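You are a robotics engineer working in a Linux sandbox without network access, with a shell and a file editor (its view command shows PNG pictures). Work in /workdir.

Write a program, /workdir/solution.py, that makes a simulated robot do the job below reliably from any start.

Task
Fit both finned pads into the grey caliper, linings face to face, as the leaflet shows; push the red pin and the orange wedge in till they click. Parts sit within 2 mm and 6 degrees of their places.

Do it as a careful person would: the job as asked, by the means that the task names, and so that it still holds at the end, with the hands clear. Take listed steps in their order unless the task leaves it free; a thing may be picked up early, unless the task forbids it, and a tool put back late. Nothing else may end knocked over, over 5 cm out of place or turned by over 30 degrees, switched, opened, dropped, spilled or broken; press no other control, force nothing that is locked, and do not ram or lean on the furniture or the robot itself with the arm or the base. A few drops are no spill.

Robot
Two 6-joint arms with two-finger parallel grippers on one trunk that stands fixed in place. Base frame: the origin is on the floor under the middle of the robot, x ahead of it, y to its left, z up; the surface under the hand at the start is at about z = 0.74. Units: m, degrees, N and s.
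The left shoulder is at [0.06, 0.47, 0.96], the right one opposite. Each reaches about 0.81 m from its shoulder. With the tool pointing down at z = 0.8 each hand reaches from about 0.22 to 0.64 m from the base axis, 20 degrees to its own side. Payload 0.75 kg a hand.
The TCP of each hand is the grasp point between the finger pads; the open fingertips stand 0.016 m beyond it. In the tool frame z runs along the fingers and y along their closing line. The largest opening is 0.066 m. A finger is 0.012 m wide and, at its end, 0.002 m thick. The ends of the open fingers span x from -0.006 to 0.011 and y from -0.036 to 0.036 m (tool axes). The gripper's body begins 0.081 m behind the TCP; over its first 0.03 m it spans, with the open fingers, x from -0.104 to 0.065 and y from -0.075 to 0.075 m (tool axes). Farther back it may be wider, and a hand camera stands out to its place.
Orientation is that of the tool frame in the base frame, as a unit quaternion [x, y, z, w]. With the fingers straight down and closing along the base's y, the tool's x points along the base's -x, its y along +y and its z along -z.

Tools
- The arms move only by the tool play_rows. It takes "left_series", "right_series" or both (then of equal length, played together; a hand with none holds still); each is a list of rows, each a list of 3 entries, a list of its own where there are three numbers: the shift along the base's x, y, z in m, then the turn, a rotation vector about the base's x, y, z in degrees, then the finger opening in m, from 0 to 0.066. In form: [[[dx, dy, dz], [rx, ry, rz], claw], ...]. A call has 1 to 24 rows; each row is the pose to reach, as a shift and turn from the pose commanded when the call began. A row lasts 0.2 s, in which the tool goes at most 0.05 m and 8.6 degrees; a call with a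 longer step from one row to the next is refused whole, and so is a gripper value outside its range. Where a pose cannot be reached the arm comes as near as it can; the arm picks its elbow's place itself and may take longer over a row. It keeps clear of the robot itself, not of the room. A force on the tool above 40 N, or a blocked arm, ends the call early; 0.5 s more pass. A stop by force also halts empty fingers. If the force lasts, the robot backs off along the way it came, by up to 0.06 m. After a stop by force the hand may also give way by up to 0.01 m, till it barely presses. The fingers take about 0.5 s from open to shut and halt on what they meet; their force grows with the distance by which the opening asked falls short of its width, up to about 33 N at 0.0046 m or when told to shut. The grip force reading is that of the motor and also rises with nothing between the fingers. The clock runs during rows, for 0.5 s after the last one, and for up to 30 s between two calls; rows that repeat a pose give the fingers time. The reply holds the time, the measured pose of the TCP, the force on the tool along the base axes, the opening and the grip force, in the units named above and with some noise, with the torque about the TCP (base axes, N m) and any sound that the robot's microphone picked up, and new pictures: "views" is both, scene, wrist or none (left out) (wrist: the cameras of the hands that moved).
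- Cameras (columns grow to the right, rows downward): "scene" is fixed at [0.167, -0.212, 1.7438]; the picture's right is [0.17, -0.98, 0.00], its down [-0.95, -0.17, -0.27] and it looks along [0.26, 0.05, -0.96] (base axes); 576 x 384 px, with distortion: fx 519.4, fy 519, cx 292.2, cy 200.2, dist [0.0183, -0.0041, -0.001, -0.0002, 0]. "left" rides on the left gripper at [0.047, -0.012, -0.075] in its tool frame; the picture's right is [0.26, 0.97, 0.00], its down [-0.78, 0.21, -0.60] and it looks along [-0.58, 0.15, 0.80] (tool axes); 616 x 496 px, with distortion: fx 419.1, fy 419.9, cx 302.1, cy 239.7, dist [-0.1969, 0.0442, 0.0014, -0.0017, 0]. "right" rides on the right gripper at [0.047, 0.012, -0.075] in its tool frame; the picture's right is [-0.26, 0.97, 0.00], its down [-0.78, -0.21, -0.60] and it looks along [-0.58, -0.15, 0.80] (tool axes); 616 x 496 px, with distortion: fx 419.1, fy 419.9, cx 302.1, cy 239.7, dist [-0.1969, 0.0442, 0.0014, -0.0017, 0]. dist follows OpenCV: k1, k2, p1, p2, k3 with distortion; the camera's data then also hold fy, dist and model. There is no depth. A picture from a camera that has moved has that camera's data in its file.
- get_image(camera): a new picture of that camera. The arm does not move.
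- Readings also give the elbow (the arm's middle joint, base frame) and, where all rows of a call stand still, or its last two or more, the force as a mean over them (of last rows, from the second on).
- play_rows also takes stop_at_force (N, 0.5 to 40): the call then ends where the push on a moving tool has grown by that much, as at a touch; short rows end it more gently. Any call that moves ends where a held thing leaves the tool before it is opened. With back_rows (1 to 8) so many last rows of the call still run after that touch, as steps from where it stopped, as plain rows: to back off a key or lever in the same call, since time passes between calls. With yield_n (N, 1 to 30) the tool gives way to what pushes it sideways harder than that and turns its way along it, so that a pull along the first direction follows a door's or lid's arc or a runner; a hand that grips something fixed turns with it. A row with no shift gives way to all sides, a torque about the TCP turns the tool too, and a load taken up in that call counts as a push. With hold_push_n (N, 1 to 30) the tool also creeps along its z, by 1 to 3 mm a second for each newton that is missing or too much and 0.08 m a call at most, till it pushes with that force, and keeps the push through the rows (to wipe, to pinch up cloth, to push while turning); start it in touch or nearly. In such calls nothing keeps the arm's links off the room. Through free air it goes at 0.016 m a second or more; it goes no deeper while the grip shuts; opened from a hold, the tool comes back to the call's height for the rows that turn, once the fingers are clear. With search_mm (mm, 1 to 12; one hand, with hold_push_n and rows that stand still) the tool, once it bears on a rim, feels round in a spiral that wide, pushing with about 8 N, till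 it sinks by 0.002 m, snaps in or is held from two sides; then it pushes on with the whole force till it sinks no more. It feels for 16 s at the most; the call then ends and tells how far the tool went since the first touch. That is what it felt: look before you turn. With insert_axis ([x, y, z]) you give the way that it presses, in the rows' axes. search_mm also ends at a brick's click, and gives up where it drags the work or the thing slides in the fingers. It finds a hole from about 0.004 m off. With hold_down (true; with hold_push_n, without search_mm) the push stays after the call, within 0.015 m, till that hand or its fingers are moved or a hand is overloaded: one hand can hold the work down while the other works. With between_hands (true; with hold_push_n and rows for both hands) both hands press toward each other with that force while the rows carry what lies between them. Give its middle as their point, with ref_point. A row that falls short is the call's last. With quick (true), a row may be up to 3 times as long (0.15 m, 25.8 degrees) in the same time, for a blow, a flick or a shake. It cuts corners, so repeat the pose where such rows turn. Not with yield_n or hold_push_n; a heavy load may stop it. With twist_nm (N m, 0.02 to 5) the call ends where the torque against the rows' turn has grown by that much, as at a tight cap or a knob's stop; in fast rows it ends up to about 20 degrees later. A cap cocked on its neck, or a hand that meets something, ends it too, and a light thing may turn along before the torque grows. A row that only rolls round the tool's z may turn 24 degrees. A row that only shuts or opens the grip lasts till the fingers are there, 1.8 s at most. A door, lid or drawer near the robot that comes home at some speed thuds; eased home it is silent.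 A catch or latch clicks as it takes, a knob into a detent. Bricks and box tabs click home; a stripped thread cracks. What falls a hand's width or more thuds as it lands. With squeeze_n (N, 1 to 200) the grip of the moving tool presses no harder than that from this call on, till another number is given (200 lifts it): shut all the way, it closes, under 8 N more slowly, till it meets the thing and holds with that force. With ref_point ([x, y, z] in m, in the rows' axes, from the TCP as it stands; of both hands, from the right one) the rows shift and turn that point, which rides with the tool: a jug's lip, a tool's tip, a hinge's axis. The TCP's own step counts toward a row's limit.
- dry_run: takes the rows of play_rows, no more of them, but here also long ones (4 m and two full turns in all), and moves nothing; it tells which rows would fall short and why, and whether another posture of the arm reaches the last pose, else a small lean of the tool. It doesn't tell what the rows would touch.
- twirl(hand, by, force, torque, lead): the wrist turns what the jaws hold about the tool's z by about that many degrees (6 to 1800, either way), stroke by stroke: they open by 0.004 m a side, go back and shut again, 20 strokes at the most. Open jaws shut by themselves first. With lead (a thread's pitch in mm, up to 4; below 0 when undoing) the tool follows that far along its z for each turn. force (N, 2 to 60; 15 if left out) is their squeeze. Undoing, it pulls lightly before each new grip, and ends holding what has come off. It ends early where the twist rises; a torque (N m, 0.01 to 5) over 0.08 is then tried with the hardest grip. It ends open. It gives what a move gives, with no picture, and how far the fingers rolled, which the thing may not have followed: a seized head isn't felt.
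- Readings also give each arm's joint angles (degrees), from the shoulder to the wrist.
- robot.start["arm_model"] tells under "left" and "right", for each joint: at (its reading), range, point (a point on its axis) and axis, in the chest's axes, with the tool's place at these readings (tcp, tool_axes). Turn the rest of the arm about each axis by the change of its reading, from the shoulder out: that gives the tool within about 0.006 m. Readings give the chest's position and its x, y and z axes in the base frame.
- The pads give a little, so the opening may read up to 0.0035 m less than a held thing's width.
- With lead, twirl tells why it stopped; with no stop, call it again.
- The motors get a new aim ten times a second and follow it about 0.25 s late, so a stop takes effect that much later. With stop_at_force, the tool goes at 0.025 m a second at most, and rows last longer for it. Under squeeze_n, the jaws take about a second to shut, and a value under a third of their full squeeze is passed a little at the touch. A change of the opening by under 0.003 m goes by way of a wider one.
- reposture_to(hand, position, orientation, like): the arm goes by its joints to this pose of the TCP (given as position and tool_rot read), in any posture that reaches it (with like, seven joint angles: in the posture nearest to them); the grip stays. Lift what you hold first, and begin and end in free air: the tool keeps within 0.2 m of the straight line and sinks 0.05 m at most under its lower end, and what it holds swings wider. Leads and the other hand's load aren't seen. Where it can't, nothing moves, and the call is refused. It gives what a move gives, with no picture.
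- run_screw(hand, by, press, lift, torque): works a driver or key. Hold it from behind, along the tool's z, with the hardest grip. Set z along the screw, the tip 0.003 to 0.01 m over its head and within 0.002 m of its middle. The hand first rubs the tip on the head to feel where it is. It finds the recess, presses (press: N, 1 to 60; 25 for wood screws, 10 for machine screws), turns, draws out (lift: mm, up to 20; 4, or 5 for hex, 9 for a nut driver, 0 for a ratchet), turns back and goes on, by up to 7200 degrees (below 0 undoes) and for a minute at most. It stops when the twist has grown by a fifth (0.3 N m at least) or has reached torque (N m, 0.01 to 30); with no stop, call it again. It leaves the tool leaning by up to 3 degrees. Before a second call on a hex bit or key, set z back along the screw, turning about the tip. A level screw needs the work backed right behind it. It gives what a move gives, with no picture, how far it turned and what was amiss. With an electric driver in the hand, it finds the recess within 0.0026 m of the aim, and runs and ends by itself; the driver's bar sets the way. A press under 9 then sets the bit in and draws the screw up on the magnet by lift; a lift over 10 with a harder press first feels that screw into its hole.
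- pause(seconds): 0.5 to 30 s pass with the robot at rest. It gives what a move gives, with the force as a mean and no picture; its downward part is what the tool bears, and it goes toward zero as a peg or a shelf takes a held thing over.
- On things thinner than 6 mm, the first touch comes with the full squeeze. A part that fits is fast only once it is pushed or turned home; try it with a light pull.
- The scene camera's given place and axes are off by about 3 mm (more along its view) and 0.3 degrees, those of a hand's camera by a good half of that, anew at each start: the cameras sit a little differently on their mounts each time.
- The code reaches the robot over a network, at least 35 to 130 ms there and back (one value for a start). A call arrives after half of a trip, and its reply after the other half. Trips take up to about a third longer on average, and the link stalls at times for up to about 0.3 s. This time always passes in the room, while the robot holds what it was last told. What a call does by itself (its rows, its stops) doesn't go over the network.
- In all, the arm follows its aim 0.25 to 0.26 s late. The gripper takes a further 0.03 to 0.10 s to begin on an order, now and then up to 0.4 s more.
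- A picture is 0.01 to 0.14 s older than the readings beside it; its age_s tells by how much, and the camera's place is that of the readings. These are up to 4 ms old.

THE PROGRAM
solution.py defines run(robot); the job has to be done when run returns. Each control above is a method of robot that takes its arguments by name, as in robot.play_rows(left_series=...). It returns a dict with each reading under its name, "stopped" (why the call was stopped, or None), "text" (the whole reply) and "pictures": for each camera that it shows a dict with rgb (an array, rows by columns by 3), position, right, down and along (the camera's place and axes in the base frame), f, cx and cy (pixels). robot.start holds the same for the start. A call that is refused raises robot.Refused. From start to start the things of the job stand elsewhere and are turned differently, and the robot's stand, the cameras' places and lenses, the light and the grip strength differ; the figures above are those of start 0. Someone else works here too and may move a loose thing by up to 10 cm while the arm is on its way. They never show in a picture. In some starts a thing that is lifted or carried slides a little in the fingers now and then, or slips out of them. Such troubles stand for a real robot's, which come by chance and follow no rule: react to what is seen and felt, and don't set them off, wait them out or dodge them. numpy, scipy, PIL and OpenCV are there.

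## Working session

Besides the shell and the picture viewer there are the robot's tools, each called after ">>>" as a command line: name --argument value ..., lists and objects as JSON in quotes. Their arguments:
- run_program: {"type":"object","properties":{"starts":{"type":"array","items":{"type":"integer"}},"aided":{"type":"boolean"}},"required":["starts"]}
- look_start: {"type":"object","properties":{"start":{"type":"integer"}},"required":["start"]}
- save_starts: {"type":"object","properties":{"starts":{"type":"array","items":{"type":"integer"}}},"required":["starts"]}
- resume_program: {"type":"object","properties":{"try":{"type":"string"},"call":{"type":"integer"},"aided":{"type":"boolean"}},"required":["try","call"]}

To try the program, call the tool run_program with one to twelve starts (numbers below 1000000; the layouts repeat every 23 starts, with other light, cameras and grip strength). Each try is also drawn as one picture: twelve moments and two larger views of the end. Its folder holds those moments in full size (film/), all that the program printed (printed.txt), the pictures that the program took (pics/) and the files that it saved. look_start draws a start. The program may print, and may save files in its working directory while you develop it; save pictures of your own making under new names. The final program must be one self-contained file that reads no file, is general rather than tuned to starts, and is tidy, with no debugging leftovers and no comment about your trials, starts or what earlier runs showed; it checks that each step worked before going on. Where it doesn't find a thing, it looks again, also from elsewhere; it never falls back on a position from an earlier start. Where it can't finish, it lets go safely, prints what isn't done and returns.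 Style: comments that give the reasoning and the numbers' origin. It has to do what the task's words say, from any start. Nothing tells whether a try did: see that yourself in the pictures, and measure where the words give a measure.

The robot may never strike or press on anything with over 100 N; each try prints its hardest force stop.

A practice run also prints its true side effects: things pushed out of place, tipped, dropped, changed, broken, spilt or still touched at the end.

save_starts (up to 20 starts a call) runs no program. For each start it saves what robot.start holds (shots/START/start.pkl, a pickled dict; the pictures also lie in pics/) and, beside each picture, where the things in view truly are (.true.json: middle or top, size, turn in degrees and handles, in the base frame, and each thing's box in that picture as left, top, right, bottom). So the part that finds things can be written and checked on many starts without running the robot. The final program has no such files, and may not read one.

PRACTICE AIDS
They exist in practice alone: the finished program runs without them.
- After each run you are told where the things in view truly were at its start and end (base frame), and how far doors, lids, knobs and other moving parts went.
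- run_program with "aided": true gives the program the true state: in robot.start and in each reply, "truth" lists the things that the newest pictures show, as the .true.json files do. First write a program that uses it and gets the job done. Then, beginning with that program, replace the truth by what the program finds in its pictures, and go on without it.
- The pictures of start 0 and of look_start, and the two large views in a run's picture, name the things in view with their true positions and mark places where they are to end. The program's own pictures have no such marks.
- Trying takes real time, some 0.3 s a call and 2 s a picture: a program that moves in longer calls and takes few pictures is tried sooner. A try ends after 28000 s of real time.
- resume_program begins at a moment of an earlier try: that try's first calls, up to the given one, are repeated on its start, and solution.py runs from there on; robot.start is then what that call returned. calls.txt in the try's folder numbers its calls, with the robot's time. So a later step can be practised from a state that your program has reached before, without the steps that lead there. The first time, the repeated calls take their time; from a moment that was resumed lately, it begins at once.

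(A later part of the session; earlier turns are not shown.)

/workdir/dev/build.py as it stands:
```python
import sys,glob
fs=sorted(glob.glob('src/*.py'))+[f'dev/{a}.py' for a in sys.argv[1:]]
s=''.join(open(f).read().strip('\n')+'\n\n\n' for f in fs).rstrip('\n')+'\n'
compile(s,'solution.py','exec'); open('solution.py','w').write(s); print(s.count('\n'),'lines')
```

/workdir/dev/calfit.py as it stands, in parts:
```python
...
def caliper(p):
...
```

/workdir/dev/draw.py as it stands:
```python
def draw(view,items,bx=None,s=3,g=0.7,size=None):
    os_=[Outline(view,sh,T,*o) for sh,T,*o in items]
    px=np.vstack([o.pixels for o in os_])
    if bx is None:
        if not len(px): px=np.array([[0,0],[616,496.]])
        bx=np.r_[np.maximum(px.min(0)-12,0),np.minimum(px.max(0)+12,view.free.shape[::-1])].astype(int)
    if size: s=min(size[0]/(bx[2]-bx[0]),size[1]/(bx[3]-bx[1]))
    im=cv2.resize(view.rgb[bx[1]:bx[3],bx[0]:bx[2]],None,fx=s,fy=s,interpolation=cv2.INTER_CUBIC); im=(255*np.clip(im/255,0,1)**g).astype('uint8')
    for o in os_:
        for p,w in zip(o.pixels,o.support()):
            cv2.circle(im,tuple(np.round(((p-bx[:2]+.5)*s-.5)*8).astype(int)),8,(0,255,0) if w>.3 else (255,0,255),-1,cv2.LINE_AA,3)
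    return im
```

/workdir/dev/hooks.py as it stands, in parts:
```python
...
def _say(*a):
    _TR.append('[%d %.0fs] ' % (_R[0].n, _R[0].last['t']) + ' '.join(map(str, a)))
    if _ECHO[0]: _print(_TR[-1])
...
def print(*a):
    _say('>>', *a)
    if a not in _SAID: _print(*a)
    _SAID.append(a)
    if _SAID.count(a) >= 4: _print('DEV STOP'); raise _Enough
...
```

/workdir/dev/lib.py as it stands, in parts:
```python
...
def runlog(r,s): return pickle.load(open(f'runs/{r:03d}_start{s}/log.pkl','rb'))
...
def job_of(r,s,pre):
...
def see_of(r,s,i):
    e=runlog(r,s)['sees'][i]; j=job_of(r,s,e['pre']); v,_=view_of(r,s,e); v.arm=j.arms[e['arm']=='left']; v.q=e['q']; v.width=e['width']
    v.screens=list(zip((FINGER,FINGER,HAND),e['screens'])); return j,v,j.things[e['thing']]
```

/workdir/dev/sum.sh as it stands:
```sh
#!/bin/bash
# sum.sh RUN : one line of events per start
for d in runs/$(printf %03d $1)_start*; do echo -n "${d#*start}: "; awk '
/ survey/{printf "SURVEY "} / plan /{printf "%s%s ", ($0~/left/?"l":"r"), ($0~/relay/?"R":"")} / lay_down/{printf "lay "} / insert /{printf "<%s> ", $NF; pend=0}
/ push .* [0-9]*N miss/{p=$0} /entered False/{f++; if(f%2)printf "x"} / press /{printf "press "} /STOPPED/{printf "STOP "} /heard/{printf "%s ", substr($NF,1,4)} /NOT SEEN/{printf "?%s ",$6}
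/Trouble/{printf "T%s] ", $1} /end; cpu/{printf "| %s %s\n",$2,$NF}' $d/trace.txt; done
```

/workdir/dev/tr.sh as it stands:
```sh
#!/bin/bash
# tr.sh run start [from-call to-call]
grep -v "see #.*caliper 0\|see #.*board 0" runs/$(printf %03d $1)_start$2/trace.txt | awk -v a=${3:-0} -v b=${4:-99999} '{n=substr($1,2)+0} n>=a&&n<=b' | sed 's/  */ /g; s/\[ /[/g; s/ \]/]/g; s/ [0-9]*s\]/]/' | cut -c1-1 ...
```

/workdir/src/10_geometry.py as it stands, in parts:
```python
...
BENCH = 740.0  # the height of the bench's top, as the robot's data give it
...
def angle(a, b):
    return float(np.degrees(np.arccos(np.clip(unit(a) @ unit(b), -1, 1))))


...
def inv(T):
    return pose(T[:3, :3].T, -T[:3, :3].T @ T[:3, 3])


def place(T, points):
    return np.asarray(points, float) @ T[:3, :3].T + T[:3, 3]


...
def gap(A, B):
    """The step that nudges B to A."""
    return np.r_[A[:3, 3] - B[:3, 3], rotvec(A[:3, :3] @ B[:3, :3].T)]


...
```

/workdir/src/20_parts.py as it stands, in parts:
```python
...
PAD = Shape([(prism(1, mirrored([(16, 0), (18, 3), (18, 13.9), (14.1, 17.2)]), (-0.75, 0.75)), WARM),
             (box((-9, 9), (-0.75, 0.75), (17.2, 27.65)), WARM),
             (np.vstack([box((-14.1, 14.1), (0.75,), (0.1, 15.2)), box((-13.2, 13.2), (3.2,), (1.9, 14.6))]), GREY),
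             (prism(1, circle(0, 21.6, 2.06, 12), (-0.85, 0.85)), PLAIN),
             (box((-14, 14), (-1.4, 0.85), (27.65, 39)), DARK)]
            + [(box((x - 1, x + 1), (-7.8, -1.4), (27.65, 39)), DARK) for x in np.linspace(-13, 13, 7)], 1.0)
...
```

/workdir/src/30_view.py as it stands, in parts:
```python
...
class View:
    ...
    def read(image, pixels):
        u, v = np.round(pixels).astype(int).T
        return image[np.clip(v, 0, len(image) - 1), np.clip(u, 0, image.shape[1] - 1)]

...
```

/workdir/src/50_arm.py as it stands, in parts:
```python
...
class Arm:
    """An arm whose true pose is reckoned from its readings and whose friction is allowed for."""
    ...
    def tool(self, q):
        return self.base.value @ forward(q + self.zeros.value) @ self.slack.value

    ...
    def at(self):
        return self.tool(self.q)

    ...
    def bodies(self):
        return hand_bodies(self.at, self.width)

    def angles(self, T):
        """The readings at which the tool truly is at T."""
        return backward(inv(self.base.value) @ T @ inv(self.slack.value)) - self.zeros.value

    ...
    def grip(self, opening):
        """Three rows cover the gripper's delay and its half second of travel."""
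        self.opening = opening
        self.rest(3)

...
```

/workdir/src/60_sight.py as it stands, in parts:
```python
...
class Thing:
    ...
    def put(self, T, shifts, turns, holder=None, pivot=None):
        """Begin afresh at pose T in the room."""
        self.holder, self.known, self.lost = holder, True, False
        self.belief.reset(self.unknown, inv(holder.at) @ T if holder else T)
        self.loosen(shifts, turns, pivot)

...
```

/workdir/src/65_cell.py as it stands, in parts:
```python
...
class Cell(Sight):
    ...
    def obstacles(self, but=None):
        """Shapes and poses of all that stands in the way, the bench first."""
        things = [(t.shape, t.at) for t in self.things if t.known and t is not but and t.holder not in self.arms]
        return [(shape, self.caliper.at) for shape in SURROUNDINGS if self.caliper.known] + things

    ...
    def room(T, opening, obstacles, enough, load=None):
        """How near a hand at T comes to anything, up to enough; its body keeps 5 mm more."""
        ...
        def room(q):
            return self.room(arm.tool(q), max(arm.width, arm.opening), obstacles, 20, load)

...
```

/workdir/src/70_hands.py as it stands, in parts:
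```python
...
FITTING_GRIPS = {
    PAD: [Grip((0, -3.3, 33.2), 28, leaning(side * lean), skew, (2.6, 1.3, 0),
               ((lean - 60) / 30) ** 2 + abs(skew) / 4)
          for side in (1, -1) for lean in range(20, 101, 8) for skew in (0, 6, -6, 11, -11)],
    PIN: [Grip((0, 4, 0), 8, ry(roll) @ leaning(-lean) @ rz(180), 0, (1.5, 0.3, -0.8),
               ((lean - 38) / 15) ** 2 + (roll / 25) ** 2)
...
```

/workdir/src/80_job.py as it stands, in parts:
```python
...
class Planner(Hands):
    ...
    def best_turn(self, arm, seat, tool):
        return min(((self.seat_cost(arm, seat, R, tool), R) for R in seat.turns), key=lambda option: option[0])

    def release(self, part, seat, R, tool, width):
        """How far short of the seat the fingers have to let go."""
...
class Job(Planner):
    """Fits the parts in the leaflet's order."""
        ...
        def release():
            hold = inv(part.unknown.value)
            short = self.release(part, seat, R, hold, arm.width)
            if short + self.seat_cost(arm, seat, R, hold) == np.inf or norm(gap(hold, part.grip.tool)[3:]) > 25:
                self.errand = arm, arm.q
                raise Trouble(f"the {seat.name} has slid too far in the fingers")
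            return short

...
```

```bash
cd /workdir && cat > dev/t224.py <<'E'
exec(open('dev/lib.py').read())
L=runlog(39,224)
for i in (42,49,55,57):
    j,v,part=see_of(39,224,i); seat=j.seats[1]; arm=part.holder
    for name,hold in (('plan',part.grip.tool),('true',inv(part.unknown.value))):
        c,R=j.best_turn(arm,seat,hold)
        print(i,name,'cost %.1f'%c,'release',j.release(part,seat,R,hold,arm.width),'gap',gap(hold,part.grip.tool))
        for short in (38,4): print('    q',arm.angles(j.caliper.at@seat.at(R,short)@hold))
        ob=j.obstacles(part)
        for short in (4,10,16):
            T=j.caliper.at@seat.at(R,short)@hold
            print('    room',short,[round(min(j.room(T,w,[o],9) for w in (arm.width,arm.width+8)),1) for o in ob])
w=L['extra']['worlds'][1]; j=job_of(39,224,w['pre']); seat=j.seats[1]; part=j.things[w['parts'][0]]
for arm in j.arms:
  for g in FITTING_GRIPS[PAD]:
    c,R=j.best_turn(arm,seat,g.square)
    if c<np.inf: print(arm.name,'lean %.0f skew %.0f'%(angle(g.square[:3,2],-Z),90-angle(g.tool[:3,2],X)),'%.1f %.1f'%(g.cost,c),[j.release(part,seat,R,t,g.width) for t in (g.square,g.tool)])
E
python3 dev/t224.py
```

```text
42 plan cost 0.0 release inf gap [0. 0. 0. 0. 0. 0.]
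    q [ 40.8   54.81  71.74 114.58  54.49  47.13]
    q [ 40.81  59.36  69.94 116.39  55.58  44.02]
    room 4 [9, 1.3, 9, -1.6, 9, -0.5, 9, 0.2, 9, 0.8]
    room 10 [9, 1.5, 9, 3.5, 9, 1.0, 9, 0.2, 9, 0.8]
    room 16 [9, 5.3, 9, 8.2, 9, 1.0, 9, 0.6, 9, 0.8]
42 true cost 0.0 release inf gap [-0.   -0.58 -0.22  0.37  0.47 -0.05]
    q [ 40.88  54.71  71.7  114.3   54.06  46.94]
    q [ 40.89  59.25  69.93 116.16  55.14  43.79]
    room 4 [9, 1.0, 9, -1.7, 9, -0.3, 9, 0.3, 9, 1.3]
    room 10 [9, 1.2, 9, 3.1, 9, 1.6, 9, 0.3, 9, 1.3]
    room 16 [9, 5.0, 9, 7.9, 9, 1.7, 9, 0.6, 9, 1.2]
49 plan cost 0.1 release inf gap [0. 0. 0. 0. 0. 0.]
    q [ 40.82  54.82  71.69 114.69  54.48  47.1 ]
    q [ 40.84  59.38  69.89 116.5   55.57  43.99]
    room 4 [9, 1.3, 9, -1.6, 9, -0.6, 9, 0.2, 9, 0.8]
    room 10 [9, 1.5, 9, 3.5, 9, 1.0, 9, 0.2, 9, 0.8]
    room 16 [9, 5.3, 9, 8.2, 9, 1.0, 9, 0.6, 9, 0.8]
49 true cost 0.1 release inf gap [-0.11 -0.69 -0.14 -0.3   0.04 -0.05]
    q [ 40.87  55.03  71.52 115.08  54.61  46.8 ]
    q [ 40.89  59.6   69.68 116.86  55.71  43.74]
    room 4 [9, 0.9, 9, -2.0, 9, -1.1, 9, 0.4, 9, 0.8]
    room 10 [9, 1.0, 9, 2.9, 9, 1.0, 9, 0.4, 9, 0.8]
    room 16 [9, 5.0, 9, 7.9, 9, 1.1, 9, 0.6, 9, 0.8]
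55 plan cost 0.1 release inf gap [0. 0. 0. 0. 0. 0.]
    q [ 40.79  54.8   71.7  114.67  54.48  47.12]
    q [ 40.81  59.36  69.9  116.48  55.57  44.01]
    room 4 [9, 1.3, 9, -1.6, 9, -0.6, 9, 0.2, 9, 0.8]
    room 10 [9, 1.5, 9, 3.5, 9, 1.0, 9, 0.2, 9, 0.8]
    room 16 [9, 5.3, 9, 8.2, 9, 1.0, 9, 0.6, 9, 0.8]
55 true cost 0.1 release inf gap [ 0.97  0.4   1.84 -0.53 -0.    0.49]
    q [ 40.69  54.83  71.64 114.65  55.26  47.1 ]
    q [ 40.71  59.39  69.84 116.42  56.35  44.02]
    room 4 [9, 2.0, 9, 0.1, 9, 0.4, 9, -0.8, 9, 0.7]
    room 10 [9, 2.0, 9, 4.7, 9, 0.8, 9, -0.8, 9, 0.7]
    room 16 [9, 7.0, 9, 9, 9, 0.9, 9, 1.2, 9, 0.4]
57 plan cost 0.0 release inf gap [0. 0. 0. 0. 0. 0.]
    q [ 40.77  54.86  71.59 114.61  54.66  47.12]
    q [ 40.79  59.42  69.78 116.41  55.74  44.03]
    room 4 [9, 1.3, 9, -1.6, 9, -0.6, 9, 0.2, 9, 0.8]
    room 10 [9, 1.5, 9, 3.5, 9, 1.0, 9, 0.2, 9, 0.8]
    room 16 [9, 5.3, 9, 8.2, 9, 1.0, 9, 0.6, 9, 0.8]
57 true cost 0.1 release 16 gap [-0.04 -0.24  1.06 -0.61  0.56 -0.18]
    q [ 40.83  54.9   71.75 115.54  54.93  45.89]
    q [ 40.85  59.48  69.91 117.3   56.05  42.84]
    room 4 [9, 1.2, 9, -0.6, 9, -0.7, 9, 0.3, 9, 1.2]
    room 10 [9, 1.5, 9, 3.8, 9, 1.6, 9, 0.3, 9, 1.2]
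    room 16 [9, 6.4, 9, 8.7, 9, 1.6, 9, 1.0, 9, 1.3]
right lean 36 skew -0 0.6 8.2 [7, 7]
right lean 36 skew 6 2.1 8.2 [7, 7]
right lean 36 skew -6 2.1 8.2 [7, 7]
right lean 36 skew 11 3.4 8.2 [7, 10]
right lean 36 skew -11 3.4 8.2 [7, 7]
right lean 44 skew -0 0.3 0.9 [10, 10]
right lean 44 skew 6 1.8 0.9 [10, 10]
right lean 44 skew -6 1.8 0.9 [10, 7]
right lean 44 skew 11 3.0 0.9 [10, 10]
right lean 44 skew -11 3.0 0.9 [10, 7]
right lean 52 skew -0 0.1 0.0 [10, 10]
right lean 52 skew 6 1.6 0.0 [10, 10]
right lean 52 skew -6 1.6 0.0 [10, 10]
right lean 52 skew 11 2.8 0.0 [10, 10]
right lean 52 skew -11 2.8 0.0 [10, 10]
right lean 60 skew -0 0.0 0.0 [13, 13]
right lean 60 skew 6 1.5 0.0 [13, 10]
right lean 60 skew -6 1.5 0.0 [13, 10]
right lean 60 skew 11 2.8 0.0 [13, 13]
right lean 60 skew -11 2.8 0.0 [13, 10]
right lean 68 skew -0 0.1 0.0 [13, 13]
right lean 68 skew 6 1.6 0.0 [13, 13]
right lean 68 skew -6 1.6 0.0 [13, inf]
right lean 68 skew 11 2.8 0.0 [13, 13]
right lean 68 skew -11 2.8 0.0 [13, inf]
right lean 76 skew -0 0.3 0.0 [7, 7]
right lean 76 skew 6 1.8 0.0 [7, 16]
right lean 76 skew -6 1.8 0.0 [7, inf]
right lean 76 skew 11 3.0 0.0 [7, 16]
right lean 76 skew -11 3.0 0.0 [7, inf]
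right lean 84 skew -0 0.6 0.0 [7, 7]
right lean 84 skew 6 2.1 0.0 [7, inf]
right lean 84 skew -6 2.1 0.0 [7, inf]
right lean 84 skew 11 3.4 0.0 [7, inf]
right lean 84 skew -11 3.4 0.0 [7, inf]
right lean 92 skew -0 1.1 2.3 [inf, inf]
right lean 92 skew 6 2.6 2.3 [inf, inf]
right lean 92 skew -6 2.6 2.3 [inf, inf]
right lean 92 skew 11 3.9 2.3 [inf, inf]
right lean 92 skew -11 3.9 2.3 [inf, inf]
left lean 20 skew 0 1.8 0.0 [10, 10]
left lean 20 skew -6 3.3 0.0 [10, 7]
left lean 20 skew 6 3.3 0.0 [10, 10]
left lean 20 skew -11 4.5 0.0 [10, 4]
left lean 20 skew 11 4.5 0.0 [10, 13]
left lean 28 skew 0 1.1 0.0 [10, 10]
left lean 28 skew -6 2.6 0.0 [10, 7]
left lean 28 skew 6 2.6 0.0 [10, 10]
left lean 28 skew -11 3.9 0.0 [10, 7]
left lean 28 skew 11 3.9 0.0 [10, 13]
left lean 36 skew 0 0.6 0.0 [10, 10]
left lean 36 skew -6 2.1 0.0 [10, 7]
left lean 36 skew 6 2.1 0.0 [10, 13]
left lean 36 skew -11 3.4 0.0 [10, 7]
left lean 36 skew 11 3.4 0.0 [10, 13]
left lean 44 skew 0 0.3 0.0 [10, 10]
left lean 44 skew -6 1.8 0.0 [10, 10]
left lean 44 skew 6 1.8 0.0 [10, 13]
left lean 44 skew -11 3.0 0.0 [10, 7]
left lean 44 skew 11 3.0 0.0 [10, 13]
left lean 52 skew 0 0.1 0.0 [10, 10]
left lean 52 skew -6 1.6 0.0 [10, 10]
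left lean 52 skew 6 1.6 0.0 [10, 13]
left lean 52 skew -11 2.8 0.0 [10, 10]
left lean 52 skew 11 2.8 0.0 [10, 13]
left lean 60 skew 0 0.0 0.0 [13, 13]
left lean 60 skew -6 1.5 0.0 [13, 10]
left lean 60 skew 6 1.5 0.0 [13, 13]
left lean 60 skew -11 2.8 0.0 [13, 10]
left lean 60 skew 11 2.8 0.0 [13, 13]
left lean 68 skew 0 0.1 0.0 [13, 13]
left lean 68 skew -6 1.6 0.0 [13, 10]
left lean 68 skew 6 1.6 0.0 [13, 13]
left lean 68 skew -11 2.8 0.0 [13, 10]
left lean 68 skew 11 2.8 0.0 [13, 13]
left lean 76 skew 0 0.3 0.0 [13, 13]
left lean 76 skew -6 1.8 0.0 [13, 13]
left lean 76 skew 6 1.8 0.0 [13, 16]
left lean 76 skew -11 3.0 0.0 [13, 13]
left lean 76 skew 11 3.0 0.0 [13, 16]
left lean 84 skew 0 0.6 0.0 [inf, inf]
left lean 84 skew -6 2.1 0.0 [inf, inf]
left lean 84 skew 6 2.1 0.0 [inf, inf]
left lean 84 skew -11 3.4 0.0 [inf, inf]
left lean 84 skew 11 3.4 0.0 [inf, inf]
left lean 92 skew 0 1.1 0.0 [inf, inf]
left lean 92 skew -6 2.6 0.0 [inf, inf]
left lean 92 skew 6 2.6 0.0 [inf, inf]
left lean 92 skew -11 3.9 0.0 [inf, inf]
left lean 92 skew 11 3.9 0.0 [inf, inf]
left lean 100 skew 0 1.8 0.0 [inf, inf]
left lean 100 skew -6 3.3 0.0 [inf, inf]
left lean 100 skew 6 3.3 0.0 [inf, inf]
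left lean 100 skew -11 4.5 0.0 [inf, inf]
left lean 100 skew 11 4.5 0.0 [inf, inf]
```

```bash
cd /workdir && cat src/20_parts.py && bash dev/sum.sh 31 | cut -c1-600; ls runs | sed 's/_start.*//' | uniq -c | tail -16
```

```text
# ---------------------------------------------------------------- the parts
# All sizes are measured off the parts in close pictures. The number after a shape's solids is the
# spacing of its edge marks: about three pixels at the distance from which it is looked at.


def caliper_solids():
    """Origin on the bench under the slot, x along the slot, the pin's bushing towards -y."""
    solids = [(prism(2, rounded(65, 35, 8.3), (1.5, 7.5)), DARK),  # base plate
              (box((-44.5, 44.5), (-9.6, 9.6), (7.5, 45.5)), PLAIN),  # stand
              (box((-18.4, 18.4), (-6.5, 6.5), (71.5, 73.5)), PLAIN),  # floor of the slot
              (prism(1, circle(0, 97, 4.5), (-20, -23)), PLAIN)]  # bushing
    solids += [(prism(2, circle(x, y, 4.65, 12), (7.5, 10.6)), BRIGHT) for x in (-54, 54) for y in (-24, 24)]
    end = [prism(2, circle(37, 0, 7.6, 12), (45.5, 74.6)),  # post
           prism(2, np.vstack([circle(37, 0, 9.2), [(26, 9), (26, -9)]]), (74.6, 82.3)),  # ear
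           prism(2, circle(37, 0, 4.25, 12), (82.3, 88)),  # bolt
           mirrored([(18.4, 20, 101.5), (18.4, 20, 71.5), (22, 17, 101.5), (27, 15, 93.5), (27, 15, 71.5)], 1),
           mirrored([(18.4, 2, 101.5), (16, 2, 101.5), (18.4, 3.35, 99.4), (14.6, 3.35, 99.4),
                     (18.4, 3.35, 71.5), (14.6, 3.35, 71.5)], 1),  # rib between the two pockets
           prism(1, circle(23.7, 79.5, 3, 12), (-12, -19.5))]  # screw
    wall = prism(0, [(6.5, 101.5), (20, 101.5), (20, 71.5), (5.7, 71.5), (5.7, 99.5)], (-18.4, 18.4))
    cap = prism(1, circle(0, 81.6, 9.5, 24), (20, 22.3))
    for side in (1, -1):
        solids += [(points * [side, 1, 1], PLAIN) for points in end]
        solids += [(wall * [1, side, 1], PLAIN), (cap * [1, side, 1], WARM)]
    return solids


def holder_solids(x, y, half_length, half_width):
    """Four wooden walls, 5 thick, round an upright slot."""
    walls = [box((-half_length - 5, half_length + 5), (half_width, half_width + 5), (11.5, 24.2)),
             box((half_length, half_length + 5), (-half_width, half_width), (11.5, 24.2))]
    return [(wall * [side, side, 1] + [x, y, 0], PLAIN) for wall in walls for side in (1, -1)]


def finger_solids(opening):
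    """Both fingers in the tool's axes. Their inner faces lean 5.6 degrees, so the tips grip."""
    sections = [((-1.75, 8.25), (-0.05, 1.6), 16.4), ((-20.2, 18.2), (5.05, 25), -35),
                ((-23.75, 20.15), (6.05, 25), -45)]
    blade = np.vstack([box(xs, ys, (z,)) for xs, ys, z in sections])
    heel = prism(1, np.vstack([circle(16, -51.3, 11.7), [(-23.75, -45), (-28, -55), (-22, -63)]]), (6, 25))
    return [((points + [0, opening / 2, 0]) * [1, side, 1], DARK) for points in (blade, heel) for side in (1, -1)]


CALIPER = Shape(caliper_solids(), 1.5)
CALIPER_TOP = 102  # a part that slips may come to lie up there

# Origin in the middle of the lower edge, x across, y towards the lining, z up to the fins.
PAD = Shape([(prism(1, mirrored([(16, 0), (18, 3), (18, 13.9), (14.1, 17.2)]), (-0.75, 0.75)), WARM),
             (box((-9, 9), (-0.75, 0.75), (17.2, 27.65)), WARM),
             (np.vstack([box((-14.1, 14.1), (0.75,), (0.1, 15.2)), box((-13.2, 13.2), (3.2,), (1.9, 14.6))]), GREY),
             (prism(1, circle(0, 21.6, 2.06, 12), (-0.85, 0.85)), PLAIN),
             (box((-14, 14), (-1.4, 0.85), (27.65, 39)), DARK)]
            + [(box((x - 1, x + 1), (-7.8, -1.4), (27.65, 39)), DARK) for x in np.linspace(-13, 13, 7)], 1.0)

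# Origin at the back of the head, y towards the point.
PIN = Shape([(prism(1, circle(0, 0, 3.9), (0, 8.8)), WARM),
             (np.vstack([prism(1, circle(0, 0, 1.35, 12), (8.8, 47.8)), [0, 50, 0]]), GREY)], 0.8)

# Origin between the tips of the fork, x across, z up to the tab.
WEDGE = Shape([(box((-12, -1.9), (-1.35, 1.35), (0, 20.5)), WARM),
               (box((1.9, 12), (-1.35, 1.35), (0, 20.5)), WARM),
               (box((-12, 12), (-1.35, 1.35), (20.5, 23)), WARM),
               (prism(1, mirrored([(18, 22.3), (18, 26), (13.1, 38.3)]), (-1.35, 1.35)), WARM),
               (prism(1, rounded(13.6, 8.05, 4.1) + [0, 46.35], (-2.5, 2.5)), WARM)], 1.0)

PAD_BOARD = Shape([(prism(2, rounded(39.8, 54.7, 6), (1.3, 11.5)), WARM)]
                  + holder_solids(0, -23.7, 18.7, 2.3) + holder_solids(0, 26.2, 18.7, 2.3), 2.5)

PIN_BOARD = Shape([(prism(2, rounded(64.7, 54.7, 6), (1.3, 11.5)), WARM)] + holder_solids(34.8, 0, 12.4, 1.5)
                  + [(prism(1, [(-35, 11.5), (-35, 24.8), (x, 28.6), (x, 11.5)], (y - 2, y + 2)), PLAIN)
                     for x in (-41, -29) for y in (-8.4, 20)], 2.5)

# The leaflet's card leans back; origin in the middle of its foot.
LEAFLET = Shape([(prism(1, [(0, 0), (186, 265), (193, 265), (193, 0)], (-210, 210)), BRIGHT)], 15)

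# In the caliper's axes, what only has to be kept clear of: the bench, the caliper's bleed nipple
# and hose fitting, and the room that the neighbouring jobs take up on both sides.
SURROUNDINGS = [Shape([(box((-260, 600), (-900, 900), (-40, 0)), PLAIN)], 200),
                Shape([(box((21, 45), (9, 27), (85, 112.5)), PLAIN)], 2.5),
                Shape([(box((-200, 400), (-900, -275), (0, 32)), PLAIN),
                       (box((-200, 400), (-900, -430), (0, 80)), PLAIN),
                       (box((-5, 400), (-900, -300), (0, 80)), PLAIN),
                       (box((-160, 400), (315, 900), (0, 50)), PLAIN),
                       (box((40, 400), (310, 900), (0, 170)), PLAIN)], 100)]

TIPS = np.array([3.25, 0, 16.4])  # the middle of the fingertips in the tool's axes
FINGER = Shape(finger_solids(0)[::2], 2.0)
# Rail, camera, body, motor and wrist, in the tool's axes.
HAND = Shape([(box((-31, 31), (-75, 75), (-111, -70)), PLAIN), (box((31, 65), (-25, 25), (-111, -66)), PLAIN),
              (box((-32, 32), (-32, 32), (-160, -111)), PLAIN), (box((-104, -31), (-27, 27), (-145, -88)), PLAIN),
              (box((-45, 45), (-45, 45), (-240, -160)), PLAIN)], 10)


def grounded(shape, turns, yaws):
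    """Poses in which a shape, so turned and then yawed, touches level ground with its middle over the origin."""
    turns = [rz(yaw) @ R for R in turns for yaw in yaws]
    return [pose(R, [*-(R @ shape.middle)[:2], -(shape.corners @ R[2]).min()]) for R in turns]


def stances(shape, tilts, yaws):
    return grounded(shape, map(rx, tilts), yaws)
161: SURVEY rR lay l <pad> T[76] T[77] SURVEY lR ?pad T[115] SURVEY lR lay r <pad> r <pad> thud T[234] T[235] SURVEY T[267] SURVEY T[311] SURVEY T[345] SURVEY T[379] | 1150s] 685s
164: SURVEY l <pad> lR lay r <pad> r <pin> snap r r ?pin ?wedge T[190] SURVEY r <wedge> snap | 670s] 260s
166: SURVEY l <pad> xxxlR lay r <pad> xr <pin> ?caliper snap r r ?pin ?wedge T[228] SURVEY r <wedge> xsnap | 748s] 258s
170: SURVEY l <pad> T[55] xT[56] SURVEY rR lay r <pad> r <pad> r <pin> T[222] T[223] SURVEY ?pin ?pin ?pin rR lay r <pin> ?caliper press snap r <wedge> T[350] T[351] SURVEY ?wedge T[647] T[653] T[659] | 1900s] 755s
173: SURVEY l l ?pad T[42] SURVEY l <pad> thud T[89] T[90] SURVEY l <pad> lR lR ?pad T[173] SURVEY lR lay r <pad> thud T[236] T[237] SURVEY lR lay r <pad> r <pin> T[347] T[348] SURVEY ?pin T[382] SURVEY ?pin T[416] SURVEY ?pin T[447] SURVEY ?pin T[481] | 1444s] 833s
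176: SURVEY rR lay l <pad> r <pad> xxr <pin> thud T[184] T[185] SURVEY ?pin ?pin ?pin T[217] SURVEY ?pin ?pin ?pin r <pin> press snap r <wedge> thud T[326] T[327] SURVEY ?wedge r x<wedge> snap | 1054s] 467s
179: SURVEY rR lay l <pad> T[79] T[80] SURVEY rR lay SURVEY l <pad> xxxxrR T[255] T[259] SURVEY rR lay l <pad> T[317] T[318] SURVEY l <pad> r <pin> snap r <wedge> thud T[446] T[447] SURVEY rR lay r <wedge> snap | 1420s] 597s
182: SURVEY l <pad> thud T[52] T[53] SURVEY l <pad> r r ?pad T[130] SURVEY r <pad> T[170] T[171] SURVEY r <pad> r r ?pin ?pin T[250] SURVEY r <pin> thud T[291] T[292] SURVEY ?pin ?pin ?pin r <pin> press snap l <wedge> thud T[398] T[399] SURVEY ?wedge r <wedge> snap | 1264s] 665s
     12 024
      8 025
      4 026
      1 027
      8 028
      7 029
      4 030
      8 031
      1 032
      1 033
      1 034
      8 035
      4 036
      8 037
      8 038
      2 039
```

```bash
cd /workdir && cat dev/mkres.py; echo ------; cat dev/replay.py; echo -----; cat runs/035_start206/printed.txt; wc -l runs/035_start206/calls.txt; grep -v "play_rows$" runs/035_start206/calls.txt; ls runs/035_start206/pics | wc -l; ls runs/035_start206/pics | tail -5
```

```text
# RUN START CALL -> builds solution.py (hooks) that takes up the belief of that moment; prints the call to resume from
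from lib import *
import base64,zlib
r,s,n=map(int,sys.argv[1:4]); e=[e for e in runlog(r,s)['extra']['travels'] if e['n']>=n][0]
open('dev/tres.py','w').write(f'''import base64 as _b, zlib as _z
_PRE = _pk.loads(_z.decompress(_b.b64decode({base64.b64encode(zlib.compress(pickle.dumps(e['pre'])))})))
_init = Job.__init__
def _init2(j, robot):
    _init(j, robot); pre = _PRE; hs = [None, j.caliper, *j.arms]; j.belief.doubt = pre['doubt'].copy()
    for u, v in zip(j.belief.unknowns, pre['values']): u.value = v
    for t, (k, h, g) in zip(j.things, pre['things']): t.known, t.holder = k, hs[h]
    for a, d in zip(j.arms, pre['arms']): a.mount = d['mount']
    for seat in j.seats: seat.part = next((p for p in seat.parts if j.entered(p, seat)), None)
Job.__init__ = _init2
''')
os.system('python3 dev/build.py hooks tres '+' '.join(sys.argv[4:])); print('call',e['n'])
------
# replay.py RUN START: feeds the logged replies to solution.py (with hooks); writes runs/(RUN+500)
import os,sys; os.environ['OMP_NUM_THREADS']=os.environ['OPENBLAS_NUM_THREADS']='1'
import pickle,cv2,runpy,cProfile,pstats
r,s=map(int,sys.argv[1:3]); L=pickle.load(open(f'runs/{r:03d}_start{s}/log.pkl','rb'))['log']
for _,_,d in L:
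    for p in (d.get('pictures') or {}).values(): p['rgb']=cv2.imdecode(p['rgb'],1)
G=runpy.run_path('solution.py'); o=f'runs/{r+500}_start{s}'; os.makedirs(o,exist_ok=True); os.chdir(o)
class R:
    start=L[0][2]; i=0
    class Refused(Exception): pass
    def __getattr__(self,name):
        def f(**k):
            R.i+=1
            if R.i>=len(L) or L[R.i][0]!=name or k.get('views')!=L[R.i][1].get('views'): print('diverged at',R.i); raise G['_Enough']
            return L[R.i][2]
        return f
cProfile.run("G['run'](R())",'/tmp/prof')
import resource; print('peak MB', resource.getrusage(resource.RUSAGE_SELF).ru_maxrss//1024, 'of which log pictures', sum(p['rgb'].nbytes if p['rgb'].ndim==3 else 916608 for _,_,d in L for p in (d.get('pictures') or {}).values())>>20)
-----
Trouble: stopped in row 7 (left hand): the held thing left the tool.
Trouble: the left hand does not hold the wedge.
Trouble: the left hand does not hold the wedge.
Trouble: the wedge is not to be found.
Trouble: the left hand does not hold the wedge.
Trouble: the left hand does not hold the wedge.
Trouble: the left hand does not hold the wedge.
Trouble: the left hand does not hold the wedge.
Both pads, the pin and the wedge are fitted.
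596 runs/035_start206/calls.txt
1 1.3 s reposture_to
2 3.4 s reposture_to
229 587.7 s reposture_to
390
632_right.png
647_right.json
647_right.png
649_right.json
649_right.png
```

```bash
cd /workdir && cat > dev/tseat.py <<'E'
# practice only: resume with the pads and the pin taken as fitted
_init = Job.__init__
def _init2(j, robot):
    _init(j, robot)
    for seat, part in zip(j.seats, [*j.pads, j.pin]): seat.part = part; part.holder = j.caliper
Job.__init__ = _init2
_cal = Job.calibrate
def _cal2(j, views):
    r = _cal(j, views)
    for seat in j.seats[:3]: seat.part.put(j.caliper.at @ seat.at(seat.turns[0]), .3, .7, j.caliper)
    return r
Job.calibrate = _cal2
_grip = Arm.grip
def _grip2(self, opening):
    def low(): return [round(place(T, s.corners)[:, 2].min() - BENCH, 1) for s, T in self.bodies[:2]]
    a = low(); _grip(self, opening); _say('  grip', round(opening), 'tips', a, '->', low(), 'w %.1f' % self.width)
Arm.grip = _grip2
E
python3 dev/build.py hooks tseat
```

```text
2152 lines
```

>>> resume_program --try "035_start206" --call 229 --aided true

```text
start 206: the program ran to its end; ended at 1208 s after 195 calls; force stops 0; side effects: none; picture: runs/040_start206/film.png
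truly, at the start (base frame, m): finned pad middle [0.364, 0.289, 0.743], turned -8.0 degrees; finned pad middle [0.521, 0.193, 0.743], turned -46.0 degrees; pad pin middle [0.362, -0.026, 0.766], turned 12.0 degrees; transport wedge middle [0.432, -0.032, 0.779], turned -92.0 degrees; pad board middle [0.45, 0.265, 0.752], turned -90.0 degrees; bar end stopper middle [0.4, 0.492, 0.768], turned -90.0 degrees; lock collar middle [0.4, 0.554, 0.772], turned 2.0 degrees; pin board middle [0.397, -0.031, 0.754], turned -92.0 degrees; chain box middle [0.375, -0.18, 0.754], turned -2.0 degrees; right grip rest middle [0.4, 0.61, 0.756], turned -90.0 degrees; cleat box middle [0.36, -0.26, 0.753], turned 3.0 degrees; flanged grip middle [0.4, 0.647, 0.772], turned -3.0 degrees; address label middle [0.54, -0.24, 0.815], turned -90.0 degrees; brake leaflet middle [0.723, 0.109, 0.873], turned -89.0 degrees; sealant bottle middle [0.335, -0.335, 0.777], turned -90.0 degrees
truly, at the end (base frame, m): finned pad middle [0.5, 0.123, 0.834], turned -90.0 degrees; finned pad middle [0.5, 0.137, 0.834], turned 90.0 degrees; transport wedge middle [0.472, 0.066, 0.742], turned -69.0 degrees; pin board middle [0.395, -0.031, 0.754], turned -92.0 degrees; pad board middle [0.45, 0.265, 0.752], turned -90.0 degrees; chain box middle [0.375, -0.18, 0.754], turned -2.0 degrees; brake leaflet middle [0.723, 0.109, 0.873], turned -89.0 degrees; sealant bottle middle [0.335, -0.335, 0.777], turned -90.0 degrees; cleat box middle [0.36, -0.26, 0.753], turned 3.0 degrees; address label middle [0.54, -0.24, 0.815], turned -90.0 degrees; rim tape roll middle [0.42, -0.335, 0.753], turned -90.0 degrees; label feeder middle [0.566, -0.24, 0.777], turned -90.0 degrees; shipping carton left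 bottom flap middle [0.378, -0.485, 0.748], turned to 0.0 degrees (shut 90.0, open 0.0); shipping carton front bottom flap middle [0.374, -0.515, 0.742], turned to 0.0 degrees (shut 90.0, open 0.0); shipping carton left wall middle [0.465, -0.485, 0.748], turned to 2.0 degrees (shut 90.0, open 0.0); shipping carton middle [0.465, -0.515, 0.742], turned -90.0 degrees
truly, parts that move: shipping carton left bottom flap turns from 90 (shut) to 0 (open) degrees: 0 at the start, 0 to 0 on the way, 0 at the end; shipping carton front bottom flap turns from 90 (shut) to 0 (open) degrees: 0 at the start, 0 to 0 on the way, 0 at the end; shipping carton left wall turns from 90 (shut) to 0 (open) degrees: 2 at the start, 2 to 2 on the way, 2 at the end; shipping carton left top flap turns from 90 (shut) to 0 (open) degrees: 0 at the start, 0 to 0 on the way, 0 at the end
Trouble: the left hand does not hold the wedge.
Trouble: the wedge is not to be found.
DEV STOP
```

```bash
cd /workdir && bash dev/tr.sh 40 206 | grep -v entered | cut -c1-130
```

```text
[2] survey
[29] see #12 l wedge 0.35 n128 [2.1 7.8 -2.2 -16.3 -7.8 3.1]
[29] inspect wedge
[34] see #16 r wedge 0.56 n283 [-0.5 -0.3 -0.1 -1.4 -1. 0.1]
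[34] see #17 l wedge 0.53 n322 [0.1 0.3 0.4 1.3 0.8 -0.1]
[34] plan wedge [428. 49. 742.] left w28 lean 82 skew 6 5s
[34] take wedge left 
[36] see #19 l wedge 0.48 n307 [0.4 -0.3 -0.1 -0.1 -0.7 -0.]
[40] see #20 l wedge 0.45 n293 [-0.1 -0.1 0.1 -0.4 -0. 0.1]
[44] grip 0 tips [np.float64(1.7), np.float64(6.3)] -> [np.float64(5.0), np.float64(5.2)] w 0.0
[44] >> Trouble: the left hand does not hold the wedge.
[45] grip 9 tips [np.float64(5.0), np.float64(5.2)] -> [np.float64(4.7), np.float64(5.8)] w 8.1
[46] survey
[70] see #27 l wedge NOT SEEN 
[70] see #28 r wedge 0.33 n112 [0.8 -1.5 -0.6 4.6 0.2 -0.2]
[70] inspect wedge
[74] >> Trouble: the wedge is not to be found.
[74] survey
[98] see #37 l wedge 0.38 n128 [2.4 5.1 -4.2 -21.4 -3.7 -1.]
[98] inspect wedge
[103] see #41 r wedge 0.56 n285 [-0. 0.3 0.4 -2.6 -0.5 0.1]
[103] see #42 l wedge 0.55 n302 [-0.1 -0.2 -0.3 2.5 0.4 -0.1]
[103] plan wedge [442. 51. 743.] left w28 lean 82 skew -6 5s
[103] take wedge left 
[106] see #44 l wedge 0.49 n301 [-0.3 -0.2 -0. -0. -0.5 -0.]
[109] see #45 l wedge 0.46 n288 [-0. -0.1 0.1 -0.3 -0. 0.2]
[116] grip 0 tips [np.float64(2.2), np.float64(6.8)] -> [np.float64(12.5), np.float64(13.6)] w 7.7
[116] >> Trouble: the left hand does not hold the wedge.
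[117] grip 17 tips [np.float64(12.5), np.float64(13.6)] -> [np.float64(13.4), np.float64(15.5)] w 16.4
[118] survey
[142] see #52 l wedge 0.31 n114 [0.1 -0.5 -2.6 -25.3 -3.7 0.7]
[142] inspect wedge
[151] see #55 l wedge 0.56 n285 [0.1 0.1 0.7 -3. -0.3 0.7]
[151] see #56 r wedge 0.49 n300 [-0. -0. -0.7 3.2 0.5 -0.2]
[151] plan wedge [446. 55. 743.] left w28 lean 90 skew -8 relay 5s
[151] take wedge left 
[154] see #58 l wedge 0.56 n315 [-0.2 0.1 -0. -0.1 -1. -0.]
[156] see #59 l wedge 0.56 n301 [0.1 0.1 0.1 -1.1 -0.2 0.]
[158] grip 0 tips [np.float64(0.6), np.float64(6.6)] -> [np.float64(5.1), np.float64(5.3)] w 0.0
[158] >> Trouble: the left hand does not hold the wedge.
[159] grip 9 tips [np.float64(5.1), np.float64(5.3)] -> [np.float64(4.6), np.float64(6.0)] w 8.1
[160] survey
[184] see #66 l wedge 0.35 n128 [-0.1 4. -4.2 -22.7 -1.1 -1.8]
[184] inspect wedge
[189] see #68 r wedge 0.52 n309 [0. 0.3 -0.2 0.3 -1.2 0.1]
[189] see #69 l wedge 0.57 n327 [-0.1 -0.2 0.4 -0.2 0.9 0.]
[189] plan wedge [458. 56. 743.] left w28 lean 82 skew 6 2s
[189] take wedge left 
[191] see #71 l wedge 0.50 n302 [-0.4 0.3 0. -0. -0.2 0.]
[193] see #72 l wedge 0.47 n293 [0.2 -0.2 0.1 -0.4 -0. 0.1]
[195] grip 0 tips [np.float64(2.0), np.float64(6.8)] -> [np.float64(10.6), np.float64(10.8)] w 0.0
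[195] >> Trouble: the left hand does not hold the wedge.
[195] peak 316 MB
[195] end; cpu 332s
```

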